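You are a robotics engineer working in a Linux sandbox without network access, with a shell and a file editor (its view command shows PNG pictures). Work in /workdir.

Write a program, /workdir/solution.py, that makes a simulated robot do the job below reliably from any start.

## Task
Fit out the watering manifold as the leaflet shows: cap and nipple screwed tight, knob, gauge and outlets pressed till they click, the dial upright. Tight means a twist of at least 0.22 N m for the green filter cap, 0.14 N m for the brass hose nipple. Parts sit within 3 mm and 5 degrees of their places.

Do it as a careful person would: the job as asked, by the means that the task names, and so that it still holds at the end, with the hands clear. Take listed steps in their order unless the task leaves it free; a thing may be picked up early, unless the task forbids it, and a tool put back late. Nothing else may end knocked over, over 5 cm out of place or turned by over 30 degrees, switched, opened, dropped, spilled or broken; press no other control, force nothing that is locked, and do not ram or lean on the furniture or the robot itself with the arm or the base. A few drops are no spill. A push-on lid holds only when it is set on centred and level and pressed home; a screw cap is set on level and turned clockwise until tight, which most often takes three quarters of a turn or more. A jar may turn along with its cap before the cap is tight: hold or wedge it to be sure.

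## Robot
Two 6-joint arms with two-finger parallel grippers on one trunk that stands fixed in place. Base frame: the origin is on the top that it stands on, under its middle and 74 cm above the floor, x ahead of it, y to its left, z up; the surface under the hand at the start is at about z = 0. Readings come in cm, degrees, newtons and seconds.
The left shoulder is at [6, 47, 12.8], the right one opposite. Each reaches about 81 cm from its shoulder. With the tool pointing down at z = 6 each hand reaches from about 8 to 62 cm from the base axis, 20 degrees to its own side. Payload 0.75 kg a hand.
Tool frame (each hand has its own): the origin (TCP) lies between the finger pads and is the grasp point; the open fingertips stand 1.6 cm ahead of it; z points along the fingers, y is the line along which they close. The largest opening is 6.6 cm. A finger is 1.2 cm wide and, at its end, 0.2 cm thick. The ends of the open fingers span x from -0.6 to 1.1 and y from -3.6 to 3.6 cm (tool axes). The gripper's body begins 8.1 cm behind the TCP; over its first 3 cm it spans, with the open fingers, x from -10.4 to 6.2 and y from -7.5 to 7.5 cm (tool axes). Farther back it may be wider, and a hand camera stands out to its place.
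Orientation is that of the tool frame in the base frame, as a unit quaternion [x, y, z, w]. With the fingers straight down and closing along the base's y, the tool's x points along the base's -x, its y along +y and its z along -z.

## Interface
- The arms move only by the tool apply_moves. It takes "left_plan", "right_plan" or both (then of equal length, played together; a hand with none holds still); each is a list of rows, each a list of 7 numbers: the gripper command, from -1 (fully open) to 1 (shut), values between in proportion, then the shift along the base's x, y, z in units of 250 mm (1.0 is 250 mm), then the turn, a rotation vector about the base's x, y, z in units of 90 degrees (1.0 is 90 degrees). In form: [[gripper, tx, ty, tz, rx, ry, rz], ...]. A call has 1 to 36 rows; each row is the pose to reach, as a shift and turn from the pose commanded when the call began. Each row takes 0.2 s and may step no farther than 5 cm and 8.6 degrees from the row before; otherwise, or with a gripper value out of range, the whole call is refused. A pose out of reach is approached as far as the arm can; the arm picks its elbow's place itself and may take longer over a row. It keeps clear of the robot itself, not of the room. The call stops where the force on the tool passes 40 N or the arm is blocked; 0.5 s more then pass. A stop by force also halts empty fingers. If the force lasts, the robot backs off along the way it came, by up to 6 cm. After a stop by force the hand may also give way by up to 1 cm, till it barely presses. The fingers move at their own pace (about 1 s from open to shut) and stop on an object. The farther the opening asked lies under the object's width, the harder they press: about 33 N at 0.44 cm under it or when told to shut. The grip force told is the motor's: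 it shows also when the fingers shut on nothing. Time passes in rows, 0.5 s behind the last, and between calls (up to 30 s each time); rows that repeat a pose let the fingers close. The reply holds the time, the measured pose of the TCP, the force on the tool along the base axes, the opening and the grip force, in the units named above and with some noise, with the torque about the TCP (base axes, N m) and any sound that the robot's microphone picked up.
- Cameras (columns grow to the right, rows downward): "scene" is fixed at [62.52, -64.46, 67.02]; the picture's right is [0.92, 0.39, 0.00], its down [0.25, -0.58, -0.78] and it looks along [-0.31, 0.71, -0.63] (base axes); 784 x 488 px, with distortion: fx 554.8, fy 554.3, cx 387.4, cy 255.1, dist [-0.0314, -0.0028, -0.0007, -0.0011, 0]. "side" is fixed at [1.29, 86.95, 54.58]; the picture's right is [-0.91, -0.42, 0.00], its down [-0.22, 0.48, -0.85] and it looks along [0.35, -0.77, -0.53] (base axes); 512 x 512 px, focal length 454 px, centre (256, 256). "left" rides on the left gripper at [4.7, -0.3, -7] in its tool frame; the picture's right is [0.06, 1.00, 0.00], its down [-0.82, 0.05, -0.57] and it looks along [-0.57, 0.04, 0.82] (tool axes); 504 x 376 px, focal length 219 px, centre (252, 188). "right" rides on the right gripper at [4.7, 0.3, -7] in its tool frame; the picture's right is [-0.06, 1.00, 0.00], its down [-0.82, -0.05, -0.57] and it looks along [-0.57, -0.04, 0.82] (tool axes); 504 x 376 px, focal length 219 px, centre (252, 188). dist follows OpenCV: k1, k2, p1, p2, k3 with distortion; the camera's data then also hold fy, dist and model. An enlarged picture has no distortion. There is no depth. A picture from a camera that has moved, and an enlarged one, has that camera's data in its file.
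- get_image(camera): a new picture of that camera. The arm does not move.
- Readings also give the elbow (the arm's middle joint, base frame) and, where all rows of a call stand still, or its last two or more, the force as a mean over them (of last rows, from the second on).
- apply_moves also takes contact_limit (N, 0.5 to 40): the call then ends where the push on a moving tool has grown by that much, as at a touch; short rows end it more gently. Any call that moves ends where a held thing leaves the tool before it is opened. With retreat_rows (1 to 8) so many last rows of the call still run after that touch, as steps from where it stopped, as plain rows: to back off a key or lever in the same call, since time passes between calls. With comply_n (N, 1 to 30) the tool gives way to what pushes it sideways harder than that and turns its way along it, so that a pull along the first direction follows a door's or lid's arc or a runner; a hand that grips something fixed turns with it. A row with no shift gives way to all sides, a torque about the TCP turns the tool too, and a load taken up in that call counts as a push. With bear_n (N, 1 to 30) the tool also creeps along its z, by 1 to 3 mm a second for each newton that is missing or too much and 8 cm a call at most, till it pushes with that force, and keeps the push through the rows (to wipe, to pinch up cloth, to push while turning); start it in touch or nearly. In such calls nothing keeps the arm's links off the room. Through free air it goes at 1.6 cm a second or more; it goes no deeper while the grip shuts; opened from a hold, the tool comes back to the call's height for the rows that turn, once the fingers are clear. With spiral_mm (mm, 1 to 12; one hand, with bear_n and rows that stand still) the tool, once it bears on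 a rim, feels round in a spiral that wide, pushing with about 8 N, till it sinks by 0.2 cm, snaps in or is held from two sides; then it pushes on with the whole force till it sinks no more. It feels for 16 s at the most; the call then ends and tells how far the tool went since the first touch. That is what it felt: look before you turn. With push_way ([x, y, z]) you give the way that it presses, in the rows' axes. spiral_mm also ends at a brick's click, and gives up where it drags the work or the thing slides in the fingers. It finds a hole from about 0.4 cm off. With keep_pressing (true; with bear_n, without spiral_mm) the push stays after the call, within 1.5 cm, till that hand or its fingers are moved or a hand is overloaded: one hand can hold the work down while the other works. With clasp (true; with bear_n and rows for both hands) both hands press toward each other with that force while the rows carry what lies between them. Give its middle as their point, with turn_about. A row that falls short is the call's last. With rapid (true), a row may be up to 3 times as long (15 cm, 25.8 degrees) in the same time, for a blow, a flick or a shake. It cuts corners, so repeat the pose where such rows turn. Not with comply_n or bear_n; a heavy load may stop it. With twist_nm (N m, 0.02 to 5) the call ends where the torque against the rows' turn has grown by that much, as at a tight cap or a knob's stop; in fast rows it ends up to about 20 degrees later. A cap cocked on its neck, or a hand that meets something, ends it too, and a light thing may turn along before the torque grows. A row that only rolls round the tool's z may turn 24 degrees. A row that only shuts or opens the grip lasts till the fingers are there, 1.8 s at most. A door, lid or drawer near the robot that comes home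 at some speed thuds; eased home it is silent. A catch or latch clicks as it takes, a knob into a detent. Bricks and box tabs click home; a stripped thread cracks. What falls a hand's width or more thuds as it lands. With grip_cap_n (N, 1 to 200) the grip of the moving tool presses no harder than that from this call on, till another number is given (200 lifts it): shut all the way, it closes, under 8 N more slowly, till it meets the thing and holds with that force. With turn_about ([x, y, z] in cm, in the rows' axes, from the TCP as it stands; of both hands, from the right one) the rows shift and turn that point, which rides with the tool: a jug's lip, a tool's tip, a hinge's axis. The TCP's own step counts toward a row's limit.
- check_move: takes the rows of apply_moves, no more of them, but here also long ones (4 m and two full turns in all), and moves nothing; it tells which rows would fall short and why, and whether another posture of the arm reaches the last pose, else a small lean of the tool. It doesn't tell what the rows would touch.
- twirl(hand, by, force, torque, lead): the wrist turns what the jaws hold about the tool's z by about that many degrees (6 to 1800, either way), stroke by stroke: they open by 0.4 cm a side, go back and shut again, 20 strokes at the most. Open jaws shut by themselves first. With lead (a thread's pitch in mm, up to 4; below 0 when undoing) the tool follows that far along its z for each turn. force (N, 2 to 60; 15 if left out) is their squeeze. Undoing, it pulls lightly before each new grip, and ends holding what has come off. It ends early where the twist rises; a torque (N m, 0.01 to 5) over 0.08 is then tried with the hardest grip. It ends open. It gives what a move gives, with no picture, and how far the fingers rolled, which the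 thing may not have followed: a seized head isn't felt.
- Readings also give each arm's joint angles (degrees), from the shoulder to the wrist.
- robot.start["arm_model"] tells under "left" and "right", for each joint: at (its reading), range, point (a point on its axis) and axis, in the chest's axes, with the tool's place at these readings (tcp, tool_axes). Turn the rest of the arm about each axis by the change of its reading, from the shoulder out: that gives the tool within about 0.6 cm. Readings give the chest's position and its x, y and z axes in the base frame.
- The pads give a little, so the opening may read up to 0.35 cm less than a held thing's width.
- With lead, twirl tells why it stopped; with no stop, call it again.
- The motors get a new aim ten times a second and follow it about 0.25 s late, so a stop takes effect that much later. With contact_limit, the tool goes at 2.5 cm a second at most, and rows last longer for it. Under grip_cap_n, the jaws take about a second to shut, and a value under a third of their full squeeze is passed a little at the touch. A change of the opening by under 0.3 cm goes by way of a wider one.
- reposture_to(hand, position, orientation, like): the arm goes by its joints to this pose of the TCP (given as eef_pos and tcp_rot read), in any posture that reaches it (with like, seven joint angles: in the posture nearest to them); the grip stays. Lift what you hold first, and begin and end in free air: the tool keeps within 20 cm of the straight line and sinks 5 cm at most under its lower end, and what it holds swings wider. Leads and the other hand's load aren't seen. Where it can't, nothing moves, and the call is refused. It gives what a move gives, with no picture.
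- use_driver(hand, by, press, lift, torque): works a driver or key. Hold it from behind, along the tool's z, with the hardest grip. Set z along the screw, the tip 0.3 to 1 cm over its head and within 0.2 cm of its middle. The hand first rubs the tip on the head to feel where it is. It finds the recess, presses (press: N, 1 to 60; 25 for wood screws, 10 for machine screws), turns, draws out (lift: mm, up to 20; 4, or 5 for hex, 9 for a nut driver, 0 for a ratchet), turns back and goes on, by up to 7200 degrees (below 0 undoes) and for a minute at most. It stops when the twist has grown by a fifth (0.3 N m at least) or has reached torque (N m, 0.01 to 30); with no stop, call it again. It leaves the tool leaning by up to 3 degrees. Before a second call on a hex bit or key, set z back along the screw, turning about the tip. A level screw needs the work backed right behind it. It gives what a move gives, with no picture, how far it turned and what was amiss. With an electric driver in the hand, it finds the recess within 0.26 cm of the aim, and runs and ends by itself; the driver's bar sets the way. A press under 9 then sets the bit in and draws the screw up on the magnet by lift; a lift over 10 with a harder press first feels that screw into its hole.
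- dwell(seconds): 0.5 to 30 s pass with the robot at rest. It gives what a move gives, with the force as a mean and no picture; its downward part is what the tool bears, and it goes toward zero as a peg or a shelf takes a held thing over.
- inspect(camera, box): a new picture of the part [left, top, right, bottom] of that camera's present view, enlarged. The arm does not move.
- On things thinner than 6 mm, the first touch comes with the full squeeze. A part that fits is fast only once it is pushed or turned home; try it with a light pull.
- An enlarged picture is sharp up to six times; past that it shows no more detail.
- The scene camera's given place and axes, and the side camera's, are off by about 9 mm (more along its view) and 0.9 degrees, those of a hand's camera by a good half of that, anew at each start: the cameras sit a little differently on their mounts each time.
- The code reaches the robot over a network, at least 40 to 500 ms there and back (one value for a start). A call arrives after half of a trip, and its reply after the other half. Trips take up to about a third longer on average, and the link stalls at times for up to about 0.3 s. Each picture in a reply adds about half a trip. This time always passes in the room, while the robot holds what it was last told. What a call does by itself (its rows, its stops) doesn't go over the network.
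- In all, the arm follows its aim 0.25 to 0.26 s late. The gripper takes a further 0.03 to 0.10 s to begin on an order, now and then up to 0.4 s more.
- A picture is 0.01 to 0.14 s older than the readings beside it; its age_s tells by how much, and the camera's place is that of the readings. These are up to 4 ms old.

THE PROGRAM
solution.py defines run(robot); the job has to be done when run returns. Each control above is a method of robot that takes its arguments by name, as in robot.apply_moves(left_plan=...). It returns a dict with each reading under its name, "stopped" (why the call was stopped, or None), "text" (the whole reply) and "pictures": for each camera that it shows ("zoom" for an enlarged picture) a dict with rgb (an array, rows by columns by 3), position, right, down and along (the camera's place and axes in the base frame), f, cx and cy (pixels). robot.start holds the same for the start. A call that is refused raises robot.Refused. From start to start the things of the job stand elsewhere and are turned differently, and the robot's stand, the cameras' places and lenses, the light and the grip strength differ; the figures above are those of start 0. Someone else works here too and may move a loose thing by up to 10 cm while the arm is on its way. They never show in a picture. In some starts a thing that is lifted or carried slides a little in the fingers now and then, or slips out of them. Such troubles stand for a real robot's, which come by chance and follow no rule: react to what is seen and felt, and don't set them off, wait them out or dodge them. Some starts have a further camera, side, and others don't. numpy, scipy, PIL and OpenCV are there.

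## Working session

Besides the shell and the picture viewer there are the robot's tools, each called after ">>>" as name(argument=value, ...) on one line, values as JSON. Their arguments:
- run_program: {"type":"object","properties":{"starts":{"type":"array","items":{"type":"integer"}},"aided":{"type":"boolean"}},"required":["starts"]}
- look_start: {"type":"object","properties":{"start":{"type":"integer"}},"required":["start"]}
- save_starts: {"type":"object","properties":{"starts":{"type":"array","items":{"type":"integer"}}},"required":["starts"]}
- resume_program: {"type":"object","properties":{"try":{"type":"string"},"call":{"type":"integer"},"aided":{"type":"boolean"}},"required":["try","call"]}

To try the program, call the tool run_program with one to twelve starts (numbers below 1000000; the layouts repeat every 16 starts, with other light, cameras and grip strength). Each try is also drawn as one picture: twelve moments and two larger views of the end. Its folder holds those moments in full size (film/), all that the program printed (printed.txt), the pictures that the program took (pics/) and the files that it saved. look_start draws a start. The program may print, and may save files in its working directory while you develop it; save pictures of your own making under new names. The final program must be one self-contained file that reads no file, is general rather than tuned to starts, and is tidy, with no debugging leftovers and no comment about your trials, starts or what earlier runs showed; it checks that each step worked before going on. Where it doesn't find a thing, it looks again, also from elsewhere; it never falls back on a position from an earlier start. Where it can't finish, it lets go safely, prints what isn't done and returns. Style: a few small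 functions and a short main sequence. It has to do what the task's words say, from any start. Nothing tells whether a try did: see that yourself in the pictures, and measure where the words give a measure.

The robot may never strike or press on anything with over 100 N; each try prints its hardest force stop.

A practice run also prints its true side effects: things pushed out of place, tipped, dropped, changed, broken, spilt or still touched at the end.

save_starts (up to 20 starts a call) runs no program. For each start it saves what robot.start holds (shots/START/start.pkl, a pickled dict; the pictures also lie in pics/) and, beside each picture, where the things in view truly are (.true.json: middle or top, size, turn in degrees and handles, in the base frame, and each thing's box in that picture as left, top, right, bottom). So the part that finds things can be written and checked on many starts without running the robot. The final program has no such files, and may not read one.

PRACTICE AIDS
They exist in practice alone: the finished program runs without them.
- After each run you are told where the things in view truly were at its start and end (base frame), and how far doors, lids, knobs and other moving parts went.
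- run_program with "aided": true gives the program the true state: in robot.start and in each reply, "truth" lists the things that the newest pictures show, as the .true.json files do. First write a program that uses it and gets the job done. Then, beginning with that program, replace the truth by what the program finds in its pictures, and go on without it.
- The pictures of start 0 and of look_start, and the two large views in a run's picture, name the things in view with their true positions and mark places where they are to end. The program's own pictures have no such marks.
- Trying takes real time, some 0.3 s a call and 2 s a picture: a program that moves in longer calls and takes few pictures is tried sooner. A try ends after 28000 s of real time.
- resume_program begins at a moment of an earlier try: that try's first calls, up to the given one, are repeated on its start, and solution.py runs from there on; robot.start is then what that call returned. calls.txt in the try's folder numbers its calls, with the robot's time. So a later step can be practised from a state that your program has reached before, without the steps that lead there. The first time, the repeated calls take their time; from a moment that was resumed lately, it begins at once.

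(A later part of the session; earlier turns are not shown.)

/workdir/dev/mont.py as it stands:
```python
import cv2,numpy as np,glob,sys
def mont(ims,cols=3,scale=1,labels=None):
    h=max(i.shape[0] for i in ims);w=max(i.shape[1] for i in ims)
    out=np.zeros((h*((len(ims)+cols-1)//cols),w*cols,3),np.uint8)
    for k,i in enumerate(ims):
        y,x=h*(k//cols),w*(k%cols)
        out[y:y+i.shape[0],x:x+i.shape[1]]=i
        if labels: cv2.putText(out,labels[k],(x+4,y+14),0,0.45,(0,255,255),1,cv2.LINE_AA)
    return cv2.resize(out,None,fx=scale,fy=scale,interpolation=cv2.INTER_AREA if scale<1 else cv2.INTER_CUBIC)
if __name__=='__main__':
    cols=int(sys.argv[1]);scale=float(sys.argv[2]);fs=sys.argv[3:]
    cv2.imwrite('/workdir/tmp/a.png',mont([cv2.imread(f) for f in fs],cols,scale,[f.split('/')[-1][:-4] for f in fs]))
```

```bash
cd /workdir/dev; cat src/g_plan.py src/h_survey.py
```

```text
# ---------------------------------------------------------------- choosing grasps

# For each part: the height of the grip point, the width there, and how far the fingertips reach below it.
GRIPS = {'ring': (.5, 4.6, .2), 'screen': (5.05, 2.42, .7), 'cap': (2.8, 4.7, 1.4), 'nipple': (1.2, 2.86, .6),
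         'knob': (2.55, 3, .55), 'gauge': (3, 4, .65), 'plug': (2.45, 1.6, .55), 'dripper': (2.4, 1.9, .5),
         'mister': (5.7, 1.54, .8)}
YAWS = radians(np.arange(0, 360, 15))
LEANS = radians([-35, -25, -12, 0, 10, 20, 30, 40, 46, 52])
# Ways to take a part that is hemmed in: their cost, the play between the open fingers and it, and a shift along x and z.
SQUEEZES = [(1.5, .8, 0, 0), (2.5, .8, .3, 0), (2.5, .8, -.3, 0), (3, .8, 0, -.25), (4, .8, .3, -.25), (4, .8, -.3, -.25)]


class Part:
    """A part and where it is: the frame has its origin at the foot and z along the axis."""

    def __init__(self, kind, frame):
        self.kind, self.frame, self.shape, self.seated = kind, frame, SHAPES[kind], False
        self.radius, self.height = np.max(PROFILES[kind], axis=0)
        self.width = GRIPS[kind][1]

    @property
    def middle(self):
        return put(self.frame, self.height / 2 * Z)

    @property
    def points(self):
        return surface(self.kind, self.frame)

    @property
    def upright(self):
        return self.frame[2, 2] > np.cos(radians(6))

    def is_on(self, seat, gap):
        """Whether the part stands on its seat or at most `gap` above it."""
        x, y, z = (self.frame - seat)[:3, 3]
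        return self.upright and np.hypot(x, y) < .5 and -.4 < z < gap


def pad_point(down, depth):
    """The middle of the pad at `depth` above its lowest corner, for a direction `down` in the tool frame."""
    levels = PAD @ down
    lowest = levels.argmax()
    sides = (slice(None, lowest + 1), slice(None, lowest - 1, -1))
    return np.mean([[np.interp(levels[lowest] - depth, levels[side], c) for c in PAD[side].T] for side in sides], axis=0)


class Grasp(NamedTuple):
    """A way to take a part, with the fingers closing across its axis."""
    arm: Arm
    yaw: float
    lean: float
    play: float = 1.3
    x: float = 0
    z: float = 0

    def opening(self, part):
        return min(part.width + self.play, 6.6)

    def tool(self, part):
        height, _, depth = GRIPS[part.kind]
        axis, axes = part.frame[:3, 2], tool_axes(self.yaw, self.lean)
        axes = turn(np.cross(axes[:, 1], unit(axes[:, 1] - (axes[:, 1] @ axis) * axis))) @ axes
        if abs(axis[2]) < .8 and part.kind != 'ring':
            depth = min(depth + .3, put(part.frame, height * Z)[2] - part.points[:, 2].min() - .25)
        pad = pad_point(-axes[2], max(depth + self.z, .2))
        if part.kind in TIGHT and self.lean == 0:
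            pad[0] = 0
        return pose(axes, put(part.frame, height * Z) - axes @ (pad - self.x * X))


def pose_cost(arm, tool, points, room):
    """How unwelcome a tool pose is, with the approach from above; infinite where it cannot be used."""
    slack = min(arm.slack(tool), arm.slack(shifted(tool, 4 * Z)) + radians(5)) if tool[2, 2] < -.5 else -1
    if slack < 0:
        return np.inf
    joints = arm.solve(tool)
    crowding = CROWDING[room.clearance(put(tool, points))]
    posture = 6 * max(0, radians(20) - slack) + .25 * abs(joints[5] - joints[0]) + .3 * abs(joints[3])
    return crowding + posture + 4 * (np.arcsin(-tool[2, 0]) - radians(8)) ** 2


def picks(arms, part, room):
    """The usable grasps of a part where it lies, with their costs, cheapest first."""
    axis, found = part.frame[:3, 2], []
    yaws = YAWS if abs(axis[2]) > .98 else np.arctan2(axis[1], axis[0]) + np.array([0, np.pi])
    for extra, *squeeze in [(0,)] + SQUEEZES:
        if sum(cost < extra + 1.5 for cost, _ in found) < 3:
            grasps = [Grasp(*choice, *squeeze) for choice in product(arms, yaws, LEANS)]
            points = hand_points(grasps[0].opening(part))
            found += [(extra + pose_cost(grasp.arm, grasp.tool(part), points, room), grasp) for grasp in grasps]
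    return sorted((each for each in found if each[0] < np.inf), key=itemgetter(0))


def best_goal(arm, part, held, goals, room):
    """Of the (cost, frame) that `goals` lists for a part held like this, the cheapest with the hand's cost added."""
    points, to_tool, best = hand_points(part.width + .8), inv(held), (np.inf, None)
    for cost, goal in goals(held):
        if cost < best[0]:
            best = min(best, (cost + pose_cost(arm, goal @ to_tool, points, room), goal), key=itemgetter(0))
    return best


def best_grasp(part, grasps, goals, room):
    """The least cost of bringing the part to one of the goals, and the grasp that does it."""
    least, best, tried = np.inf, None, set()
    for cost, grasp in sorted(grasps, key=itemgetter(0)):
        alike = grasp.arm, grasp.lean, grasp.yaw * (part.kind == 'gauge' or not part.upright)
        if alike not in tried and cost < least:
            tried.add(alike)
            cost += best_goal(grasp.arm, part, inv(grasp.tool(part)) @ part.frame, goals, room)[0]
            if cost < least:
                least, best = cost, grasp
    return least, best


def seat_goals(part, seat):
    """The part on its seat, turned any way; but the gauge with its dial upright."""
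    return lambda held: [(0, seat @ pose(turn(yaw * Z))) for yaw in (YAWS[:1] if part.kind == 'gauge' else YAWS)]


def rest_goals(part, room, taker):
    """The part on a free spot that both arms reach: upright if it can be, else lying with its head toward `taker`."""
    free = cv2.distanceTransform(np.uint8(room.heights == 0), cv2.DIST_L2, 3) * CELL
    spots = [np.array([x, y, 0.]) for x in range(13, 25) for y in range(-14, 15)]
    spot = max(spots, key=lambda spot: min(free[cells(spot)], 8) - .1 * norm(spot - (19, 4 * taker.side, 0)))
    tilts = {0: 8 * (part.kind == 'mister'), 90: 6, -90: 6}
    if part.kind in TIGHT or part.kind == 'ring':
        tilts.update({10: 1, -10: 1, 20: 2.5, -20: 2.5})

    def goals(held):
        square = turn(np.arctan2(held[1, 0], held[1, 1]) * Z)
        for (tilt, cost), yaw in product(tilts.items(), YAWS):
            frame = pose(turn(yaw * Z) @ turn(radians(tilt) * Y) @ square)
            points = surface(part.kind, frame)
            place = spot - np.r_[points[:, :2].mean(0), points[:, 2].min()]
            yield cost + 3 * (abs(tilt) == 90) * (1 - frame[1, 2] * taker.side), shifted(frame, place)
    return goals


# ---------------------------------------------------------------- finding the parts

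# Each colour's hue (degrees) and the contrast with its surroundings that counts as clear; white and dark have no hue.
COLOURS = {'red': (0, .4), 'orange': (-40, .2), 'yellow': (-82, .35), 'green': (-148, .2), 'blue': (125, .2),
           'white': (None, .12), 'dark': (None, -.25), 'wood': (-55, .15)}
COLOURS_OF = {'dripper': ['red'], 'ring': ['orange'], 'screen': ['yellow'], 'nipple': ['yellow'], 'cap': ['green'],
              'mister': ['blue'], 'gauge': ['white', 'dark'], 'plug': ['white'], 'knob': ['dark']}
SUPPORTS = np.array([0, PLATE_TOP, BLOCK_TOP])
LEVELS = np.arange(.4, 6.5, .7)
VOXELS = np.stack(np.meshgrid(np.arange(0, 68, .5), np.arange(-64, 64, .5), LEVELS, indexing='ij'), -1, dtype=np.float32)


def colour_maps(picture, table_tone, window=41):
    """For each pixel and colour, from 0 to 1, how clearly it has that colour and stands out from what is around."""
    mix = np.float32([[1 / 3, 1, 0], [1 / 3, -1, -1], [1 / 3, 0, 1]])
    own = (picture.tone - table_tone) @ mix - np.float32([0, .08, .09])
    around = (np.log(cv2.medianBlur(picture.rgb, window).astype(np.float32) + 20) - table_tone) @ mix - np.float32([0, .08, .09])
    hue, strength = np.arctan2(own[..., 2], own[..., 1]), np.hypot(own[..., 1], own[..., 2])
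    maps = []
    for name, (degrees, clear) in COLOURS.items():
        if degrees is None:
            maps.append((own - around)[..., 0] / clear * (strength < .13))
        else:
            way = np.float32([0, np.cos(radians(degrees)), np.sin(radians(degrees))])
            maps.append((own - around * (name != 'wood')) @ way / clear * (np.cos(hue - radians(degrees)) > .9) * (strength > clear))
    return np.clip(np.dstack(maps) * 2 - 1, 0, 1)


def colour_votes(pictures, tones, fixtures):
    """For each voxel and colour, the share of the views that see that colour there."""
    points = VOXELS.reshape(-1, 3)
    votes, views = np.zeros((len(points), len(COLOURS)), np.float32), np.full(len(points), .3, np.float32)
    for picture in pictures:
        picture.place()
        for hull in fixtures:
            picture.cover(hull)
        offsets = points - np.float32(picture.camera[:3, 3])
        distance = norm(offsets, axis=1)
        seen = np.nonzero((distance < 60) & (-offsets[:, 2] > .4 * distance))[0]
        seen = seen[picture.shows(points[seen])]
        column, row = np.int32(picture.project(points[seen])[0] + .5).T
        weight = np.minimum(35 / distance[seen], 1) ** 3
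        votes[seen] += colour_maps(picture, tones[picture.arm])[row, column] * weight[:, None]
        views[seen] += weight
        picture.place()
    return dict(zip(COLOURS, (votes / views[:, None]).T.reshape(-1, *VOXELS.shape[:3])))


def likely_places(kind, votes):
    """Where the votes suggest a part of a kind, likeliest first: (score, middle of its coloured body)."""
    radius = np.max(PROFILES[kind], axis=0)[0]
    reach = np.hypot(*np.mgrid[-6:7, -6:7]) / 2
    stencil = np.float32((reach <= radius) & (reach >= (kind == 'ring') * 1.8))
    rim = np.float32((abs(reach - radius - .9) < .5) | (reach < (kind == 'ring') * 1.2))
    score = cv2.filter2D(votes ** 2, -1, stencil / stencil.sum() - .5 * rim / rim.sum())
    top = score.max(2)
    peaks = np.argwhere((top == cv2.dilate(top, np.ones((7, 7)))) & (top > .05))
    places = []
    for i, j in peaks:
        near = np.s_[max(i - 5, 0):i + 6, max(j - 5, 0):j + 6]
        weights = np.maximum(score[near] - .6 * top[i, j], 0)[..., None]
        places.append((top[i, j], (VOXELS[near] * weights).sum((0, 1, 2)) / weights.sum()))
    return sorted(places, key=lambda item: -item[0])


def manifold_hulls(manifold):
    """Point sets whose convex hulls make up the manifold's pipework."""
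    ring = np.array([(np.cos(a), np.sin(a), 0) for a in np.arange(8) * np.pi / 4])
    hulls = [np.vstack([ring * (profile[i][0] + .1) + (*at, z) for z in (PLATE_TOP, profile[i][1] + .1)])
             for profile, at in UPRIGHTS for i in (1, 3)]
    for start, end, radius in PIPES:
        across = ring @ np.array([np.cross(unit(np.r_[np.subtract(end, start), 0]), Z), Z, Z]) * (radius + .1)
        hulls.append(np.vstack([across + (*at, PIPE_Z) for at in (start, end)]))
    return [put(manifold, hull) for hull in hulls]


def block_heights(votes):
    """A height map of the wooden blocks, from the votes for their colour."""
    tops = cv2.morphologyEx(np.uint8(votes[..., abs(LEVELS - BLOCK_TOP).argmin()] > .5), cv2.MORPH_CLOSE, np.ones((5, 5)))
    tops, heights = cv2.morphologyEx(tops, cv2.MORPH_OPEN, np.ones((9, 9))), np.zeros(GRID, np.float32)
    count, labels = cv2.connectedComponents(tops)
    for label in range(1, count):
        stamp(heights, VOXELS[labels == label, 0], .25, BLOCK_TOP)
    return heights


def table_tone(pictures):
    spots = VOXELS[24:90:3, 40:220:3, 0].reshape(-1, 3)
    return np.median(np.vstack([sample(p.tone, p.project(spots)[0][None])[0][p.shows(spots)] for p in pictures]), axis=0)


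def nearest_views(pictures, place):
    """The five nearest pictures that show a place from above."""
    around = place + np.array([(2, 2, 0), (-2, 2, 0), (2, -2, 0), (-2, -2, 0), (0, 0, 2)])
    views = [p for p in pictures if p.shows(around).all() and unit(p.camera[:3, 3] - place)[2] > .5]
    return sorted(views, key=lambda picture: norm(picture.camera[:3, 3] - place))[:5]


def candidates(kind, votes, pictures, allowed, remembered):
    """The parts of a kind that the pictures suggest, each with a score for colour, outline and having been near before."""
    places, shape = [], SHAPES[kind]
    for score, place in likely_places(kind, np.max([votes[colour] for colour in COLOURS_OF[kind]], axis=0)):
        if allowed(place) and all(norm((place - other)[:2]) > 1.5 for _, other in places):
            places.append((score, place))
    for score, place in places[:30 if kind == 'plug' else 10]:
        distances = [norm((part.middle - place)[:2]) for part in remembered]
        starts = [pose(place=(*place[:2], z)) for z in SUPPORTS]
        starts += [part.frame for part, distance in zip(remembered, distances) if distance < 3]
        views = nearest_views(pictures, place)
        frame, share, _ = max((fit(shape, start, views, (.5, .35, .2, .15), FREE_SHIFT) for start in starts), key=itemgetter(1))
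        if share < .4:
            frame = pose(place=place - shape.ends.mean(0))
        yield share + score / 2 - .015 * np.clip(min(distances, default=0) - 8, 0, 20), Part(kind, frame)


def recognise(part, pictures):
    """Fit a part to close pictures: as it was thought to lie, or else with its axis any way. Returns the share."""
    def attempt(axes, swing, along):
        start = pose(axes, part.middle - axes[:, 2] * part.height / 2)
        frame, share, _ = locate(part.shape, start, pictures, (swing, swing, 0, 1.5, 1.5, along), 2000, axes)
        return frame, share * (surface(part.kind, frame)[:, 2].min() > -.6)

    found = [attempt(part.frame[:3, :3] @ turn(flip * X), .04, 1.2) for flip in (0, np.pi)]
    if max(share for _, share in found) < .7:
        found += [attempt(turn(2.4 * k * Z) @ turn(np.arccos(1 - (k + .5) / 25) * Y), .25, 1 + part.height / 4)
                  for k in range(50)]
    found = sorted(found, key=itemgetter(1))[-2:]
    frame, share, _ = max((polish(part.shape, frame, pictures, (.05,) * 3 + (.2,) * 3) for frame, _ in found), key=itemgetter(1))
    if part.kind in LAID_IN and frame[2, 2] < 0:
        frame = frame @ pose(turn(np.pi * X), part.height * Z)
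    part.frame = frame
    return share


FREE_SHIFT = (.001, .001, .001, .5, .5, .15)
DIAL = np.array([(x, y, 3.9) for x, y in product(np.arange(-1.8, 1.8, .04), repeat=2) if np.hypot(x, y) < 1.75])
ARCS_APART, ARCS_HEADING = 1.98, radians(39.3)


def dial_arcs(picture, frame):
    """How far a gauge's green arc lies from its red one, in the gauge's frame."""
    tone = sample(picture.tone, picture.project(put(frame, DIAL))[0][None])[0]
    redness = tone[:, 0] - tone[:, 1] - np.median(tone[:, 0] - tone[:, 1])
    green, red = redness <= np.percentile(redness, 5) / 2, redness >= np.percentile(redness, 97.5) / 2
    return DIAL[green].mean(0) - DIAL[red].mean(0)


def by_dial(picture, frame):
    """A gauge's frame, turned about its axis so that x points to the top of the dial."""
    x, y, _ = dial_arcs(picture, frame)
    say('   dial %.2f %.1f' % (np.hypot(x, y), np.degrees(np.arctan2(y, x) - ARCS_HEADING)))  #dev
    if abs(np.hypot(x, y) - ARCS_APART) > .2:
        raise Trouble('the dial could not be read')
    return frame @ pose(turn((np.arctan2(y, x) - ARCS_HEADING) * Z))
```

```bash
cd /workdir/dev; cat src/i_bench.py
```

```text
# ---------------------------------------------------------------- the work place

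# Views of the manifold for the left arm (mirrored for the right): place along it, yaw, lean, distance.
MANIFOLD_VIEWS = ((0, 0, 20, 17), (0, -50, 25, 15), (3, -100, 0, 15), (10, -40, -10, 14), (5, 70, 10, 15))
# Views of the table likewise: x, y, yaw, lean.
TABLE_VIEWS = ((16, 12, 0, -8), (20, 32, -40, -15), (31, 10, -90, 5), (34, 21, -90, 0), (34, 33, -90, 0), (34, 45, -90, 0),
               (32, 57, -90, 0), (45, 48, -20, 0), (47, 30, 0, 0))


class Bench:
    """The robot and all that it knows of its work place."""

    def __init__(self, robot):
        self.link = Link(robot)
        self.arms = [Arm(self.link, 'left'), Arm(self.link, 'right')]
        self.calibration = Calibration(self.arms)
        self.leaflets = [pose(place=(47.5, y, 0)) for y in (-63, -21, 21, 63)]  # kept off all along till they are seen
        self.clutter = np.zeros(GRID, np.float32)
        self.parts, self.runners_up, self.mistaken = [], [], []
        self.hold, self.fastened, self.mishaps = None, set(), 0
        self.random = np.random.default_rng(0)

    @property
    def manifold(self):
        return self.calibration.manifold

    def loose(self, kind=None):
        return [part for part in self.parts if not part.seated and kind in (None, part.kind)]

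    def room(self, without=None, also=()):
        heights = np.maximum(fixed_heights(self.arms, self.manifold, self.leaflets), self.clutter)
        for part in (*self.parts, *also):
            if part is not without:
                stamp(heights, part.points, 0, part.points[:, 2].max())
        return Room(heights)

    def park(self, arm):
        goal = pose(tool_axes(0, 0), (30, 50 * arm.side, 26))
        if norm(arm.tool[:3, 3] - goal[:3, 3]) > 8:
            travel(arm, goal, self.room())

    def go(self, arm, goal):
        """Move one arm, with the other one out of its way."""
        self.park(self.arms[arm.side > 0])
        if self.hold:
            travel(arm, goal, self.room(self.hold.part), surface(self.hold.part.kind, self.hold.held))
        else:
            travel(arm, goal, self.room())

    def close_up(self, arm, part, margin=4):
        picture = arm.look(part.middle, max(part.height, 2 * part.radius) + margin)
        picture.blockers = [(MANIFOLD, self.manifold)] + [
            (other.shape, other.frame) for other in self.parts if other is not part and norm(other.middle - part.middle) < 12]
        return picture

    def as_seen(self, arm, seat):
        """A frame on the manifold, corrected by where the arm's camera sees the manifold now, if it sees it well."""
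        picture = arm.look()
        picture.blockers = [(part.shape, part.frame) for part in self.parts if norm(part.middle - seat[:3, 3]) < 25]
        frame, share, _ = fit(MANIFOLD, self.manifold, [picture], (.3, .2, .1, .1), (.006,) * 3 + (.2,) * 3)
        seen = frame @ inv(self.manifold) @ seat
        say('   manifold %.2f' % share, (seen - seat)[:3, 3])  #dev
        return seen if share > .45 and norm((seen - seat)[:3, 3]) < .4 else seat


def calibrate(bench, arm):
    """Learn where an arm's hand and camera truly are from its fingers and from views of the manifold."""
    calibration = bench.calibration
    for x, y in ((30, 10), (27, 0), (33, 18), (25, 12)):
        bench.go(arm, pose(tool_axes(0, radians(12)), (x, y * arm.side, 28)))
        for opening in (3, 6.6):
            arm.grip(opening)
            calibration.note_fingers(arm.look(put(arm.tool, .8 * Z), opening + 1))
        pictures = [arm.look()]
        if bench.manifold is None:
            calibration.note_manifold(pictures[0], pose(place=(35, 4, 0)), (.09, .09, .3, 8, 15, 1.2), 30000)
        else:
            calibration.note_manifold(pictures[0], bench.manifold, (.09, .09, .2, 4, 4, 1.5), 15000)
        if bench.manifold is None:
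            continue
        for y, yaw, lean, distance in MANIFOLD_VIEWS:
            axes = tool_axes(radians(yaw * arm.side), radians(lean))
            goal = pose(axes, put(bench.manifold, (0, y * arm.side, 4)) - axes @ (1.5, 0, distance))
            inward = unit((arm.shoulder - goal[:3, 3]) * [1, 1, 0])
            bench.go(arm, next((shifted(goal, k * inward) for k in range(30)
                                if arm.slack(shifted(goal, k * inward)) > radians(5)), goal))
            pictures.append(arm.look())
            calibration.note_manifold(pictures[-1], bench.manifold, (.08, .08, .1, 2.5, 2.5, 1.5), 8000)
        for picture in pictures:
            if picture not in calibration.agreeing(arm):
                calibration.note_manifold(picture, bench.manifold, (.02, .02, .02, .6, .6, .6))
        say(arm.name, ' '.join('%.2f/%.1f' % (calibration.sightings[p][-1], norm(calibration.miss(p))) if p in calibration.sightings else '-' for p in pictures), len(calibration.fingers))  #dev
        _pk.dump((calibration.guess, calibration.values), open('cal.pkl', 'wb'))  #dev
        if len(calibration.agreeing(arm)) >= 4 and any(seen_by is arm for seen_by, _, _ in calibration.fingers):
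            return
    raise Trouble(f'the {arm.name} camera did not find the manifold')


def find_leaflets(bench, pictures):
    """Narrow the keep-out along the wall to the leaflet behind the manifold and its neighbour on the right."""
    found = []
    for y, span in ((bench.manifold[1, 3], 12), (-66, 8)):
        guess = pose(place=(52, y, 0))
        views = sorted(pictures, key=lambda picture: -picture.shows(put(guess, LEAFLET.creases[:, :3])).sum())[:8]
        found.append(locate(LEAFLET, guess, views, (0, 0, .08, 6, span, 0), 10000))
    say('leaflets', [(f[0][:2, 3], round(f[1], 2)) for f in found])  #dev
    if found[0][1] > .2:
        bench.leaflets = [found[0][0], found[1][0] if found[1][1] > .2 else pose(place=(found[0][0][0, 3] - 1, -60, 0))]


def view_table(bench):
    """Pictures of the whole table from both hands, each time from somewhat other places."""
    pictures, scatter = [], min(len(bench.mistaken), 2)
    for arm in sorted(bench.arms, key=lambda arm: abs(arm.tool[1, 3])):
        arm.grip(6.6)
        for x, y, yaw, lean in TABLE_VIEWS:
            dx, dy, dyaw = bench.random.uniform(-1, 1, 3) * scatter * (1, 1.5, 8)
            bench.go(arm, pose(tool_axes(radians(yaw * arm.side + dyaw), radians(lean)), (x + dx, y * arm.side + dy, 28)))
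            pictures.append(arm.look())
    return pictures


def survey(bench):
    """Look the table over and note the likeliest place of each part that is still loose, and what else stands about."""
    pictures = view_table(bench)
    if len(bench.leaflets) > 2:
        find_leaflets(bench, pictures + list(bench.calibration.sightings))
    seated = [part for part in bench.parts if part.seated]
    tones = {arm: table_tone([picture for picture in pictures if picture.arm is arm]) for arm in bench.arms}
    fixtures = manifold_hulls(bench.manifold) + [(part.points - part.middle) * 1.1 + part.middle for part in seated]
    votes = colour_votes(pictures, tones, fixtures)
    taken = fixed_heights(bench.arms, None, bench.leaflets)
    wanted = Counter(kind for kind, _, _ in STEPS) - Counter(part.kind for part in seated)
    found = [(score - .25 * sum(other.kind == kind and norm(other.middle - part.middle) < 2 for other in bench.mistaken), part)
             for kind in wanted
             for score, part in candidates(kind, votes, pictures, lambda place: taken[cells(place)] < 2, bench.loose(kind))]
    bench.parts, bench.runners_up, bench.clutter = seated, [], block_heights(votes['wood'])
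    for score, part in sorted(found, key=itemgetter(0), reverse=True):
        gap = min((norm(other.middle - part.middle) for other in bench.parts), default=99)
        if wanted[part.kind] > 0 and gap > 1.5:
            wanted[part.kind] -= 1
            bench.parts.append(part)
            say('  found', part.kind, part.frame[:3, 3], round(score, 2))  #dev
        elif gap > 2.5:
            bench.runners_up.append(part)
            if part.kind == 'nipple' and score > .45 and gap > 5:
                stamp(bench.clutter, part.points, 0, part.height)


def viewpoints(bench, part):
    """An arm and two tool poses from which its camera sees a part closely and from different sides."""
    room, around, points, views = bench.room(), bench.room(part).heights, hand_points(6.6), []
    for arm, yaw, lean in product(bench.arms, YAWS[::2], radians([-20, 0, 15, 30])):
        axes = tool_axes(yaw, lean)
        tool = pose(axes, part.middle - (part.height / 2 + 6.5) * axes[:, 2])
        sight = np.linspace(part.middle, (tool @ arm.mount)[:3, 3], 30)
        cost = pose_cost(arm, tool, points, room) + (around[cells(sight)] > sight[:, 2] - 1).sum() / 4 - 3 * lean
        if cost < np.inf:
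            views.append((cost, arm, tool, unit(sight[-1] - sight[0])))
    pairs = [(a[0] + b[0] + 10 * max(a[3] @ b[3] - .6, 0) + .3 * norm(a[1].solve(a[2]) - b[1].solve(b[2])), a[1], a[2], b[2])
             for a, b in combinations(views, 2) if a[1] is b[1]]
    if not pairs:
        raise Trouble(f'a {part.kind} lies out of reach')
    pairs = sorted(pairs, key=itemgetter(0))[:1 + 15 * bench.mishaps]
    return pairs[bench.random.integers(len(pairs))][1:]


def study(bench, part):
    """Look at a part closely and settle just how it lies; returns whether it is there."""
    (arm, *tools), pictures, before = viewpoints(bench, part), [], part.frame
    arm.opening = 6.6
    for tool in tools:
        bench.go(arm, tool)
        pictures.append(bench.close_up(arm, part, 5))
    share = recognise(part, pictures)
    say(' study', part.kind, arm.name, 'share %.2f' % share, part.frame[:3, 3], 'axis', part.frame[:3, 2], tr(part), 'call', len(LOG))  #dev
    if share < .58:
        part.frame = before
        bench.mistaken.append(Part(part.kind, before))
        return False
    if part.upright:
        part.frame = pose(place=part.frame[:3, 3])
    gaps = SUPPORTS - part.points[:, 2].min()
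    part.frame = shifted(part.frame, min(gaps, key=abs) * (abs(gaps).min() < .35) * Z)
    if part.kind == 'gauge' and part.upright:
        frame = fit(part.shape, part.frame, pictures[-1:], (.3, .1), FREE_SHIFT)[0]
        part.frame = pose(by_dial(pictures[-1], frame)[:3, :3], part.frame[:3, 3])
    return True


def find(bench, kind, seat):
    """A loose part of a kind, looked at closely. Where it is not as last seen, the table is looked over again."""
    def first_choice():
        return min(bench.loose(kind), key=lambda part: (not part.is_on(seat, 1), abs(part.frame[0, 3] - bench.manifold[0, 3])))

    if bench.loose(kind) and study(bench, part := first_choice()):
        return part
    survey(bench)
    for other in [part for part in bench.runners_up if part.kind == kind][:3] + [None]:
        if bench.loose(kind) and study(bench, part := first_choice()):
            return part
        if other:
            bench.parts[bench.parts.index(part)] = other
    raise Trouble(f'no {kind} was found')
```

```bash
cd /workdir/dev; cat src/j_work.py; cat devlog.py
```

```text
# ---------------------------------------------------------------- handling a part

FINGERTIP = np.array([.4, 0, 1.3])
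PITCH, STROKE = .2, radians(165)  # of the threads, in cm a turn; of the wrist, to either side


class Hold:
    """A part in a hand; `held` is the part's frame in the tool frame."""

    def __init__(self, bench, arm, part):
        self.bench, self.arm, self.part, self.clicks = bench, arm, part, arm.link.clicks
        self.held = inv(arm.tool) @ part.frame
        self.held[1, 3] -= put(self.held, GRIPS[part.kind][0] * Z)[1]

    @property
    def frame(self):
        return self.arm.tool @ self.held

    def tool_at(self, goal, height=0):
        return shifted(goal, height * Z) @ inv(self.held)

    def height_over(self, goal):
        return self.frame[2, 3] - goal[2, 3]

    def measure(self):
        """See how the part sits in the fingers; returns whether it has slid."""
        part = self.part
        part.frame = self.frame
        picture = self.bench.close_up(self.arm, part)
        picture.covered[:], picture.blockers = 0, []
        axes, has_dial = picture.tool[:3, :3], part.kind == 'gauge' and part.frame[2, 2] > .85

        def change(frame):
            return norm((frame - part.frame)[:3, 2:], axis=0)

        def merit(found):
            frame, share, _ = found
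            return share - change(frame) @ (.5, .05) - has_dial * abs(norm(dial_arcs(picture, frame)) - ARCS_APART)

        found = [fit(part.shape, part.frame, [picture], (.15, .1, .05), (.02, .02, .02, .2, .1, .2), axes)]
        found.append(polish(part.shape, found[0][0], [picture], (.04, .04, .04, .2, .12, .2), axes))
        for count in (8000, 12000):
            if max(map(merit, found)) < .72:
                frame = locate(part.shape, part.frame, [picture], (.04, .4, .04, 1, .15, 1), count, axes)[0]
                found.append(polish(part.shape, frame, [picture], (.04, .04, .04, .2, .12, .2), axes))
        frame, share, _ = max(found, key=merit)
        slid = (change(frame) > (radians(4), .4)).any()
        say('   held', ' '.join('%.2f' % f[1] for f in found), '> %.2f' % share, 'SLID' * int(slid), np.degrees(step_between(self.held, inv(picture.tool) @ frame)[:3]), step_between(self.held, inv(picture.tool) @ frame)[3:], 'w', self.arm.width, tr(part), 'call', len(LOG))  #dev
        if share < .42:
            raise Trouble(f'the {part.kind} was not seen in the fingers')
        part.frame = by_dial(picture, frame) if has_dial else frame
        self.held = inv(picture.tool) @ part.frame
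        return slid

    def lift(self):
        """Raise the part over what stands beside it; a part that does not come is let go."""
        beside = self.bench.room(self.part).widened[-1][cells(surface(self.part.kind, self.frame))].max()
        start = self.arm.tool[2, 3]
        reply = self.arm.sink(-np.clip(min(beside, 9) + 3 - self.frame[2, 3], 4, 10), 1, contact_limit=30)
        if reply['stopped'] and self.arm.tool[2, 3] < start + .7:
            self.release()
            raise Trouble(f'the {self.part.kind} did not come up')

    def release(self):
        self.part.frame = self.frame
        self.arm.grip(self.part.width + .8)
        self.bench.hold = None
        self.arm.sink(-self.part.height + GRIPS[self.part.kind][0] - 4, 1)


def pick(bench, part, grasp):
    """Come down over a part, check its place once more, and grip it."""
    arm, tool = grasp.arm, grasp.tool(part)
    over = part.points[:, 2].max() - put(tool, PAD)[:, 2].min() + .6
    arm.opening = grasp.opening(part)
    bench.go(arm, shifted(tool, (over + 3.5) * Z))
    arm.ease(shifted(tool, (over + 1.2) * Z), FINGERTIP)
    frame, share, _ = locate(part.shape, part.frame, [bench.close_up(arm, part)], (.003, .003, .003, 1, 1, .15))
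    say(' pick', arm.name, np.degrees(grasp[1:3]), grasp[3:], 'share %.2f' % share, (frame - part.frame)[:3, 3], 'call', len(LOG), 't', bench.link.reading['time_s'])  #dev
    if share < .5:
        raise Trouble(f'the {part.kind} had been moved')
    part.frame = frame
    tool = grasp.tool(part)
    arm.settle(shifted(tool, over * Z), FINGERTIP, .12)
    for _ in range(2):
        depth = (put(arm.tool, FINGERTIP) - put(tool, FINGERTIP))[2]
        if depth > .08:
            arm.demand(arm.sink(depth))
    if part.kind == 'ring' and part.upright:
        arm.bear(3, 4)
    say('  at', put(arm.tool, FINGERTIP) - put(tool, FINGERTIP))  #dev
    arm.grip(0, grip_cap_n=200)
    say('  width', arm.width, tr(part))  #dev
    if abs(arm.width - part.width + .1) > .45:
        arm.grip(grasp.opening(part))
        raise Trouble(f'the {part.kind} was not gripped')
    bench.hold = Hold(bench, arm, part)
    return bench.hold


def carry(hold, goals, clear):
    """Lift the part and bring it over the best of the goals, `clear` and 3 cm above it; returns that goal."""
    bench, arm, part = hold.bench, hold.arm, hold.part
    hold.lift()
    for _ in range(4):
        cost, goal = best_goal(arm, part, hold.held, goals, bench.room(part))
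        if goal is None:
            break
        bench.go(arm, hold.tool_at(goal, clear + 3))
        if not hold.measure():
            return goal
    raise Trouble(f'the {part.kind} sat too badly in the fingers')


def set_down(hold):
    """Put the held part on a free spot in the middle of the table."""
    arm, part = hold.arm, hold.part
    goal = carry(hold, rest_goals(part, hold.bench.room(part), taker(hold.bench, part)), 1)
    say(' set down', goal[:3, 3], goal[:3, 2])  #dev
    arm.ease(hold.tool_at(goal, 1), hold.held[:3, 3])
    for _ in range(2):
        height = surface(part.kind, hold.frame)[:, 2].min()
        if height > .05:
            arm.sink(height + .1, .3)
    hold.release()


def taker(bench, part):
    """The arm that is nearer to where a part belongs."""
    place = next(place for kind, place, _ in STEPS if kind == part.kind)
    return bench.arms[int(put(bench.manifold, place)[1] < 0)]


def line_up(hold, goal, clear):
    """Bring the part's foot just over its socket, by eye; returns the goal as the camera sees it from there."""
    arm, seen = hold.arm, goal
    arm.ease(hold.tool_at(goal, clear + 1.5), hold.held[:3, 3])
    for _ in range(5):
        if hold.measure():
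            return None
        seen = hold.bench.as_seen(arm, goal)
        miss = step_between(hold.frame, shifted(seen, (clear + .5) * Z))
        say('  miss', np.degrees(miss[:3]), miss[3:])  #dev
        if norm(miss[3:5]) < .1 and abs(miss[5]) < .4 and norm(miss[:3]) < radians(2):
            break
        arm.ease(hold.tool_at(seen, clear + .5), hold.held[:3, 3])
        arm.settle(hold.tool_at(seen, clear + .5), hold.held[:3, 3])
    return seen


def enter(hold, seat, mouth):
    """Feel the part into its socket, as far as it goes with a light push; returns whether it is in."""
    arm, kind = hold.arm, hold.part.kind
    if kind == 'ring':
        arm.sink(hold.height_over(seat) - .1, .3)
    else:
        arm.sink(max(hold.height_over(seat) - mouth - .5, 0))
        arm.bear(4, 14 if kind == 'screen' else 7)
        say('  bear4 %.2f' % hold.height_over(seat), arm.link.clicks, tr(hold.part))  #dev
        if hold.height_over(seat) > mouth - .35:
            arm.bear(6, spiral_mm=3)
            if kind == 'screen':
                arm.bear(4, 14)
    say('  in %.2f' % hold.height_over(seat), arm.link.clicks, tr(hold.part), 'call', len(LOG))  #dev
    return hold.height_over(seat) < mouth - .3


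def press_home(hold, seat):
    """Press harder and harder till the part clicks; returns whether it did."""
    for force in (8, 12, 17):
        if hold.arm.link.clicks == hold.clicks and hold.height_over(seat) > -.5:
            hold.arm.bear(force)
            say('  press', force, '%.2f' % hold.height_over(seat), hold.arm.link.clicks, tr(hold.part))  #dev
    return hold.arm.link.clicks > hold.clicks


def insert(hold, seat, mouth):
    """Carry the part to its socket and put it in; a push fit is pressed till it clicks."""
    part = hold.part
    clear = max(mouth, hold.bench.room(part).heights[cells(seat[:3, 3])] - seat[2, 3])
    for _ in range(4):
        seen = line_up(hold, carry(hold, seat_goals(part, seat), clear), clear)
        if seen is not None and enter(hold, seen, mouth) and (part.kind in (*TIGHT, *LAID_IN) or press_home(hold, seen)):
            return
    raise Trouble(f'the {part.kind} did not go into its socket')


def regrip(hold, place, roll):
    """Open the fingers, and bring them back round an upright part at `place`, with the wrist at about `roll`."""
    arm, part = hold.arm, hold.part
    arm.grip(part.width + 1.2)
    arm.demand(arm.spin(roll - arm.roll))
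    part.frame = pose(place=place)
    grasp = Grasp(arm, np.arctan2(-arm.tool[0, 1], arm.tool[1, 1]), 0).tool(part)
    say('   regrip', np.degrees(step_between(arm.tool, grasp)[:3]), step_between(arm.tool, grasp)[3:])  #dev
    arm.settle(grasp, np.zeros(3), .2)
    hold.held = inv(grasp) @ part.frame


def screw_tight(hold, seat):
    """Turn the part clockwise with a light grip till it holds back, then bit by bit till the twist is well over the task's."""
    arm, kind, height = hold.arm, hold.part.kind, np.clip(hold.height_over(seat), 0, .7)
    place = hold.frame[:3, 3] * [1, 1, 0] + seat[2, 3] * Z
    if norm(hold.held[:2, 2]) > radians(3) or norm(hold.held[:2, 3]) > .25:
        regrip(hold, place + height * Z, -STROKE)
    for _ in range(10):
        arm.grip(0, grip_cap_n=10)
        if abs(arm.width - hold.part.width) > .45:
            raise Trouble(f'the {kind} left the fingers')
        start = arm.roll
        held_back = arm.spin(STROKE - start, PITCH * (STROKE - start) / 2 / np.pi, twist_nm=.12)['stopped']
        height = max(height - PITCH * (arm.roll - start) / 2 / np.pi, 0)
        say('  stroke %.0f' % np.degrees(arm.roll - start), 'h %.2f' % height, 'twist %.2f' % arm.twist, 'w', arm.width, tr(hold.part))  #dev
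        if held_back:
            regrip(hold, place + height * Z, -radians(60))
            arm.grip(0, grip_cap_n=200)
            twists = [0]
            for _ in range(14):
                arm.spin(radians(2))
                twists.append(arm.twist)
                if min(twists[-2:]) > TIGHT[kind] + .2:
                    say('  tight', np.array(twists), tr(hold.part))  #dev
                    return
            say('  not tight', np.array(twists), tr(hold.part))  #dev
        regrip(hold, place + height * Z, -STROKE)
    raise Trouble(f'the {kind} did not get tight')


def check_seated(bench, arm, part, seat):
    """Make sure by eye that the part is all the way on its seat."""
    part.frame = seat
    seen = bench.as_seen(arm, seat)
    picture = bench.close_up(arm, part)
    found = [locate(part.shape, seen, [picture], (.02, .02, .001, .05, .05, span), 1000) for span in (.2, 1.2)]
    frame, share, _ = max(found, key=lambda each: each[1] - .1 * abs(each[0][2, 3] - seen[2, 3]))
    say('  seated? share %.2f' % share, (frame - seen)[:3, 3], tr(part))  #dev
    if part.kind == 'gauge' and share > .5:  #dev
        say('  dial off', np.degrees(step_between(seen, by_dial(picture, frame))[:3]))  #dev
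    if share < .5 or abs(frame[2, 3] - seen[2, 3]) > .28:
        raise Trouble(f'the {part.kind} was not seen on its seat')


# ---------------------------------------------------------------- the job

def plan(bench, part, seat):
    """A grasp for a part, and whether it takes the part to the seat or only to a better place on the table."""
    room, level = bench.room(part), part.kind in (*TIGHT, 'ring')
    grasps = [(cost + bench.mishaps * bench.random.random(), grasp) for cost, grasp in picks(bench.arms, part, room)]
    cost, grasp = np.inf, None
    if seat is not None and (part.upright or not (level or part.kind == 'gauge')):
        cost, grasp = best_grasp(part, [g for g in grasps if g[1].lean == 0 or not level], seat_goals(part, seat), room)
    if cost > 7:
        detour, other = best_grasp(part, grasps, rest_goals(part, room, taker(bench, part)), room)
        say(' plan direct %.1f relay %.1f' % (cost, detour), len(grasps))  #dev
        if detour + 5 < cost:
            return other, False
    if grasp is None:
        raise Trouble(f'no way was found to take a {part.kind}')
    return grasp, True


def clear_way(bench, kind, seat):
    """Move off those loose parts that the fingers could not get at once this seat is taken."""
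    for part in bench.loose():
        if part.kind != kind and norm((part.frame - seat)[:2, 3]) < 8:
            now, then = (min([g[0] for g in picks(bench.arms, part, bench.room(part, also))], default=99)
                         for also in ((), [Part(kind, seat)]))
            if then > now + 2 and study(bench, part):
                say(' clear', part.kind, now, then)  #dev
                set_down(pick(bench, part, plan(bench, part, None)[0]))


def attempt(bench, kind, place, mouth):
    """One go at a step of the leaflet; returns whether the step is done."""
    seat = bench.manifold @ pose(place=place)
    clear_way(bench, kind, seat)
    part = find(bench, kind, seat)
    if not (part.is_on(seat, .3) and (kind in LAID_IN or place in bench.fastened)):
        grasp, direct = plan(bench, part, seat)
        hold = pick(bench, part, grasp)
        if not direct:
            set_down(hold)
            return False
        if not (kind in TIGHT and part.is_on(seat, .8)):
            insert(hold, seat, mouth - place[2])
        if kind in TIGHT:
            screw_tight(hold, seat)
        bench.fastened.add(place)
        hold.release()
        check_seated(bench, hold.arm, part, seat)
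    part.frame, part.seated = seat, True
    return True


def let_go(bench):
    """After a mishap: put down what is still held, and raise the hands."""
    hold = bench.hold
    if hold and hold.arm.opening == 0 and hold.arm.grip(0) and hold.arm.width > .5 * hold.part.width:
        try:
            set_down(hold)
        except Trouble as trouble:
            say('TROUBLE2', trouble, 'call', len(LOG))  #dev
            if bench.hold and hold.arm.width > .5 * hold.part.width:
                hold.arm.sink(hold.arm.tool[2, 3], contact_limit=6)
    if bench.hold:
        hold.release()
        hold.part.frame[2, 3] = min(hold.part.frame[2, 3], SOCKET_TOP)
    for arm in bench.arms:
        arm.sink(-np.clip(14 - arm.tool[2, 3], 0, 6), 1)


def do_step(bench, step):
    """Try a step till it is done; returns whether it is."""
    bench.mishaps = 0
    for _ in range(9):
        say('\n==', step[0], 'call', len(LOG), 't', bench.link.reading['time_s'], 'cpu', round(_tm.process_time()))  #dev
        try:
            if attempt(bench, *step):
                return True
        except Trouble as trouble:
            print(f'{step[0]}: {trouble}')
            say('TROUBLE', trouble, 'call', len(LOG))  #dev
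            bench.mishaps += 1
            let_go(bench)
    return False


def run(robot):
    bench, undone = Bench(robot), list(STEPS)
    try:
        for arm in bench.arms:
            calibrate(bench, arm)
        for step in STEPS:
            if not (step in FILTER_STEPS and step != undone[0]) and do_step(bench, step):
                undone.remove(step)
        for arm in bench.arms:
            bench.park(arm)
    except Trouble as trouble:
        print(f'Stopped: {trouble}')
    print('Not done: ' + ', '.join(kind for kind, _, _ in undone) if undone else 'The manifold is fitted out.')


# ---- development wrapper (not part of the final program)
import pickle as _pk, time as _tm, traceback as _tb
LOG = []
def say(*a):
    print(*a, file=open('say.txt', 'a'))
def tr(part):
    for _, _, r, _ in LOG[::-1][:3]:
        T = [t for t in r.get('truth') or [] if t['name'].endswith(part.kind)]
        if T:
            t = min(T, key=lambda t: norm(np.array(t['centre'][:2]) - part.middle[:2]))
            return 'T%s tilt %s yaw %s z%s' % (t['centre'][:2], t['tilt'], t['yaw'], t['foot_top_z'])
    return ''
_call = Link.call
def _logged(self, name, **k):
    r = _call(self, name, **k)
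    LOG.append((name, k, {a: b for a, b in r.items() if a != 'pictures'}, {c: {a: b for a, b in p.items() if a != 'rgb'} for c, p in r.get('pictures', {}).items()}))
    if r.get('stopped') and name == 'apply_moves' and 'spiral_mm' not in k: say('   STOP', r['stopped'], 'call', len(LOG))
    if r.get('heard') and 'snap' not in str(r['heard']): say('   HEARD', r['heard'])
    if r.get('time_s', 0) > CAP: raise SystemError('time cap')
    return r
CAP = 2600
Link.call = _logged
_run = run
def run(robot):
    np.set_printoptions(precision=2, suppress=True, linewidth=200, legacy='1.25')
    LOG.append(('start', {}, {a: v for a, v in robot.start.items() if a != 'pictures'}, {c: {a: b for a, b in p.items() if a != 'rgb'} for c, p in robot.start.get('pictures', {}).items()}))
    t = _tm.time()
    try:
        _run(robot)
    except Exception:
        print(_tb.format_exc())
    finally:
        _pk.dump(LOG, open('log.pkl', 'wb'))
        print('calls', len(LOG), 'real', round(_tm.time() - t), 'cpu', round(_tm.process_time()))
def _safe(f):
    try: f()
    except Exception as e: say('LOGFAIL', repr(e))
```

```bash
cd /workdir; ls runs | tail -14; for d in runs/024*; do echo "== $d $(grep -c SLID $d/say.txt) slid"; grep -h "SLID" $d/say.txt | cut -c1-170 | head -6; grep -h "TROUBLE\|HEARD" $d/say.txt | sed 's/call.*//' | sort | uniq -c; done 2>&1 | head -120
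```

```text
022_start13
023_start13
024_start64
024_start65
024_start66
024_start67
024_start68
024_start69
024_start70
024_start71
024_start72
024_start74
024_start75
024_start77
== runs/024_start64 0 slid
== runs/024_start65 0 slid
      1 TROUBLE the left arm was stopped: stopped in row 7 (left hand): the force on the tool passed its limit at 60 N (the readings are from after the stop); the commanded pose is now the measured one 
      1 TROUBLE the left arm was stopped: stopped in row 8 (left hand): the force on the tool passed its limit at 46 N (the readings are from after the stop); the commanded pose is now the measured one 
      3 TROUBLE the nipple did not come up 
      1 TROUBLE the ring had been moved 
== runs/024_start66 1 slid
   held 0.69 0.73 0.74 0.74 > 0.74 SLID [ 0.09 -2.29  0.27] [-0.31 -0.    0.3 ] w 2.79 T[17.6, 6.3] tilt 2 yaw 89.0 z[4.8, 9.2] call 212
      1 TROUBLE the left arm was stopped: stopped in row 8 (left hand): the force on the tool passed its limit at 62 N (the readings are from after the stop); the commanded pose is now the measured one 
== runs/024_start67 0 slid
      1 TROUBLE no cap was found 
== runs/024_start68 0 slid
      1 TROUBLE no nipple was found 
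      1 TROUBLE no ring was found 
     15 TROUBLE no way was found to take a plug 
      1 TROUBLE the left arm was stopped: stopped in row 6 (left hand): the arm was blocked (hand on something outside); the commanded pose is now the measured one 
      1 TROUBLE the left arm was stopped: stopped in row 8 (left hand): the force on the tool passed its limit at 58 N (the readings are from after the stop); the commanded pose is now the measured one 
      2 TROUBLE the nipple did not come up 
      3 TROUBLE the nipple had been moved 
      1 TROUBLE the plug had been moved 
      2 TROUBLE the plug was not gripped 
== runs/024_start69 0 slid
== runs/024_start70 0 slid
== runs/024_start71 0 slid
== runs/024_start72 0 slid
== runs/024_start74 0 slid
== runs/024_start75 0 slid
      1 TROUBLE the left arm was stopped: stopped in row 7 (left hand): the force on the tool passed its limit at 60 N (the readings are from after the stop); the commanded pose is now the measured one 
== runs/024_start77 0 slid
      1 TROUBLE no cap was found 
      1 TROUBLE no ring was found 
```

```bash
cd /workdir/dev; cat replay.py z5.py w3.py
```

```text
import os;os.environ['OMP_NUM_THREADS']='1'
from lib import *
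import pickle,json,glob,time
from mont import mont
np.set_printoptions(precision=2,suppress=True,linewidth=200)
class Run:
    """pictures of an earlier try, placed by its last calibration"""
    def __init__(s,d):
        s.d=d=d if '/' in d else '/workdir/runs/'+d
        s.L=pickle.load(open(d+'/log.pkl','rb'));fs=sorted((f for f in glob.glob(d+'/pics/*.png') if '/000_' not in f),key=lambda f:int(os.path.basename(f).split('_')[0]))
        class R: pass
        r=R();r.start=dict(s.L[0][2]);r.start['pictures']={c:dict(p,rgb=np.zeros((376,504,3),np.uint8)) for c,p in s.L[0][3].items()}
        s.link=Link(r);s.arms=[Arm(s.link,'left'),Arm(s.link,'right')];s.cal=Calibration(s.arms)
        if os.path.exists(d+'/cal.pkl'):
            s.cal.guess,s.cal.values=pickle.load(open(d+'/cal.pkl','rb'));s.cal.adopt(s.cal.values)
        s.items=[];read=r.start;k=0
        for n,(name,kw,rep,pics) in enumerate(s.L[1:]):
            if 'left_eef_pos' in rep: read=rep
            for c,p in pics.items():
                s.items.append((fs[k] if k<len(fs) else None,kw.get('camera'),c,p,read,rep.get('truth'),n+1));k+=1
    def pic(s,i):
        f,cam,c,p,read,truth,n=s.items[i];s.link.reading=read
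        P=Picture(dict(p,rgb=cv2.imread(f)[...,::-1].copy()),s.arms[cam=='right']);P.file=f;P.truth=truth;P.kind=c;P.call=n;return P
    def find(s,num): return s.pic([i for i,t in enumerate(s.items) if f'/{num:03d}_' in t[0]][0])
def draw(pic,items,z=2,mask=False):
    im=cv2.resize(pic.rgb[...,::-1],None,fx=z,fy=z,interpolation=cv2.INTER_CUBIC)
    for shape,W in items:
        for u in pic.project(put(W,shape.edges(pic,W)[0]))[0]: cv2.circle(im,tuple(np.round(((u+.5)*z-.5)*16).astype(int)),10,(255,0,255),-1,cv2.LINE_AA,4)
    if mask: cv2.polylines(im,[c*z for c in cv2.findContours(pic.covered,cv2.RETR_LIST,cv2.CHAIN_APPROX_SIMPLE)[0]],True,(0,255,255))
    return im
def show(ims,cols=3,scale=1,labels=None): cv2.imwrite('/workdir/tmp/a.png',mont(ims,cols,scale,labels))
SURVEYS=sorted(glob.glob('/workdir/runs/017_*')+glob.glob('/workdir/runs/018_*'),key=lambda d:int(d.split('start')[1])%16)
def things(R):
    seen={}
    for _,_,r,_ in R.L:
        for t in r.get('truth') or []: seen[(t['name'],round(t['centre'][0]),round(t['centre'][1]))]=t
    return list(seen.values())
def tkind(t):
    k=t['name'].split()[-1]
    return k if k in PROFILES else None
def tframe(t): return pose(turn(radians(t['yaw'])*Z),(*t['centre'][:2],t['foot_top_z'][0]))
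def wides(R): return [R.pic(i) for i,t in enumerate(R.items) if t[2]!='zoom']
from replay import *
import re,sys
def studies(name):
    R=Run(name); idx={t[-1]:i for i,t in enumerate(R.items)}; zs=[t[-1] for t in R.items if t[2]=='zoom']
    for l in open(R.d+'/say.txt'):
        m=re.match(r' study (\w+) (\w+) share ([\d.]+) \[(.*?)\] axis \[(.*?)\] (?:T\[(.*?)\] tilt (\d+))?.*call (\d+)',l)
        if m:
            p=np.array(m[4].split(),float); a=unit(np.array(m[5].split(),float)); c=int(m[8])-1
            ok=bool(m[6]) and norm(np.array(m[6].split(','),float)-p[:2])<2.5
            k=zs.index(c); ax=turn(unit(np.cross(Z,a)+[1e-9,0,0])*np.arccos(np.clip(a[2],-1,1)))
            yield R,m[1],float(m[3]),pose(ax,p),ok,[idx[z] for z in zs[k-1:k+1]],c+1
if __name__=='__main__':
    ims=[];lab=[]
    for name,calls in (('024_start68',(677,724,78,172,431,529)),('024_start67',(136,)),('024_start64',(256,))):
        for R,kind,share,frame,ok,ii,c in studies(name):
            if c in calls:
                for i in ii: P=R.pic(i); ims.append(draw(P,[(SHAPES[kind],frame)],1)); lab.append('%s %d %.2f'%(kind,c,share))
    show(ims,4,.8,lab)
from replay import *
import sys
def world(R,T,grow=.3):
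    lf=[t for t in T if t['name']=='manifold leaflet'][0]['centre']
    L=[pose(place=(lf[0]-9.65,lf[1],0)),pose(place=(lf[0]-9.65,-66,0))]
    base=np.zeros(GRID,np.float32)
    for t in T:
        if not tkind(t) and 'leaflet' not in t['name']:
            c=put(pose(turn(radians(t['yaw'])*Z),(*t['centre'][:2],0)),list(product((-t['size'][0]/2,t['size'][0]/2),(-t['size'][1]/2,t['size'][1]/2),[0])))
            stamp(base,c,grow,t['size'][2])
    return base,L
def mkbench(R,T,grow=.3):
    b=Bench.__new__(Bench); b.link=R.link; b.arms=R.arms; b.calibration=R.cal; b.clutter,b.leaflets=world(R,T,grow); b.mishaps=0; b.random=np.random.default_rng(0); b.hold=None
    return b
def fmt(g): return '%s y%d l%d%s'%(g.arm.name[0],round(np.degrees(g.yaw)),round(np.degrees(g.lean)),'' if g.play==1.3 else str(g[3:]))
if __name__=='__main__':
  rnd=np.random.default_rng(int(sys.argv[1]))
  for d in SURVEYS[int(sys.argv[2])::int(sys.argv[3])]:
    R=Run(d); T=things(R); b=mkbench(R,T); t0=time.time(); M=b.manifold
    b.parts=[]
    for t in T:
        if tkind(t) and all(norm(p.frame[:2,3]-t['centre'][:2])>1 for p in b.parts): b.parts.append(Part(tkind(t),shifted(tframe(t),rnd.uniform(-.25,.25,3)*[1,1,0])))
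    out=[]
    def relay(p,g):
        held=inv(g.tool(p))@p.frame; rm=b.room(p)
        p.frame=best_goal(g.arm,p,held,rest_goals(p,rm,taker(b,p)),rm)[1]
    for kind,at,mouth in STEPS:
        seat=M@pose(place=at)
        try:
            for q in b.loose():
                if q.kind!=kind and norm((q.frame-seat)[:2,3])<8:
                    now,then=(min([g[0] for g in picks(b.arms,q,b.room(q,also))],default=99) for also in((),[Part(kind,seat)]))
                    if then>now+2: g=plan(b,q,None)[0]; out.append('CLEAR %s %.1f %.1f %s'%(q.kind,now,then,fmt(g))); relay(q,g)
            p=min(b.loose(kind),key=lambda p:abs(p.frame[0,3]-M[0,3]))
            for _ in range(3):
                g,direct=plan(b,p,seat); rm=b.room(p)
                c1=[c for c,x in picks(b.arms,p,rm) if x==g][0]
                if direct:
                    c2=best_goal(g.arm,p,inv(g.tool(p))@p.frame,seat_goals(p,seat),rm)[0]
                    if c1>2 or c2>2.5: out.append('%s %.1f+%.1f %s'%(kind,c1,c2,fmt(g)))
                    break
                out.append('RELAY %s %.1f %s'%(kind,c1,fmt(g))); relay(p,g)
            p.frame=seat;p.seated=True
        except (Trouble,ValueError) as e: out.append('FAIL %s %s'%(kind,e))
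    print(int(d[-2:])%16,'; '.join(out),round(time.time()-t0),flush=True)
```

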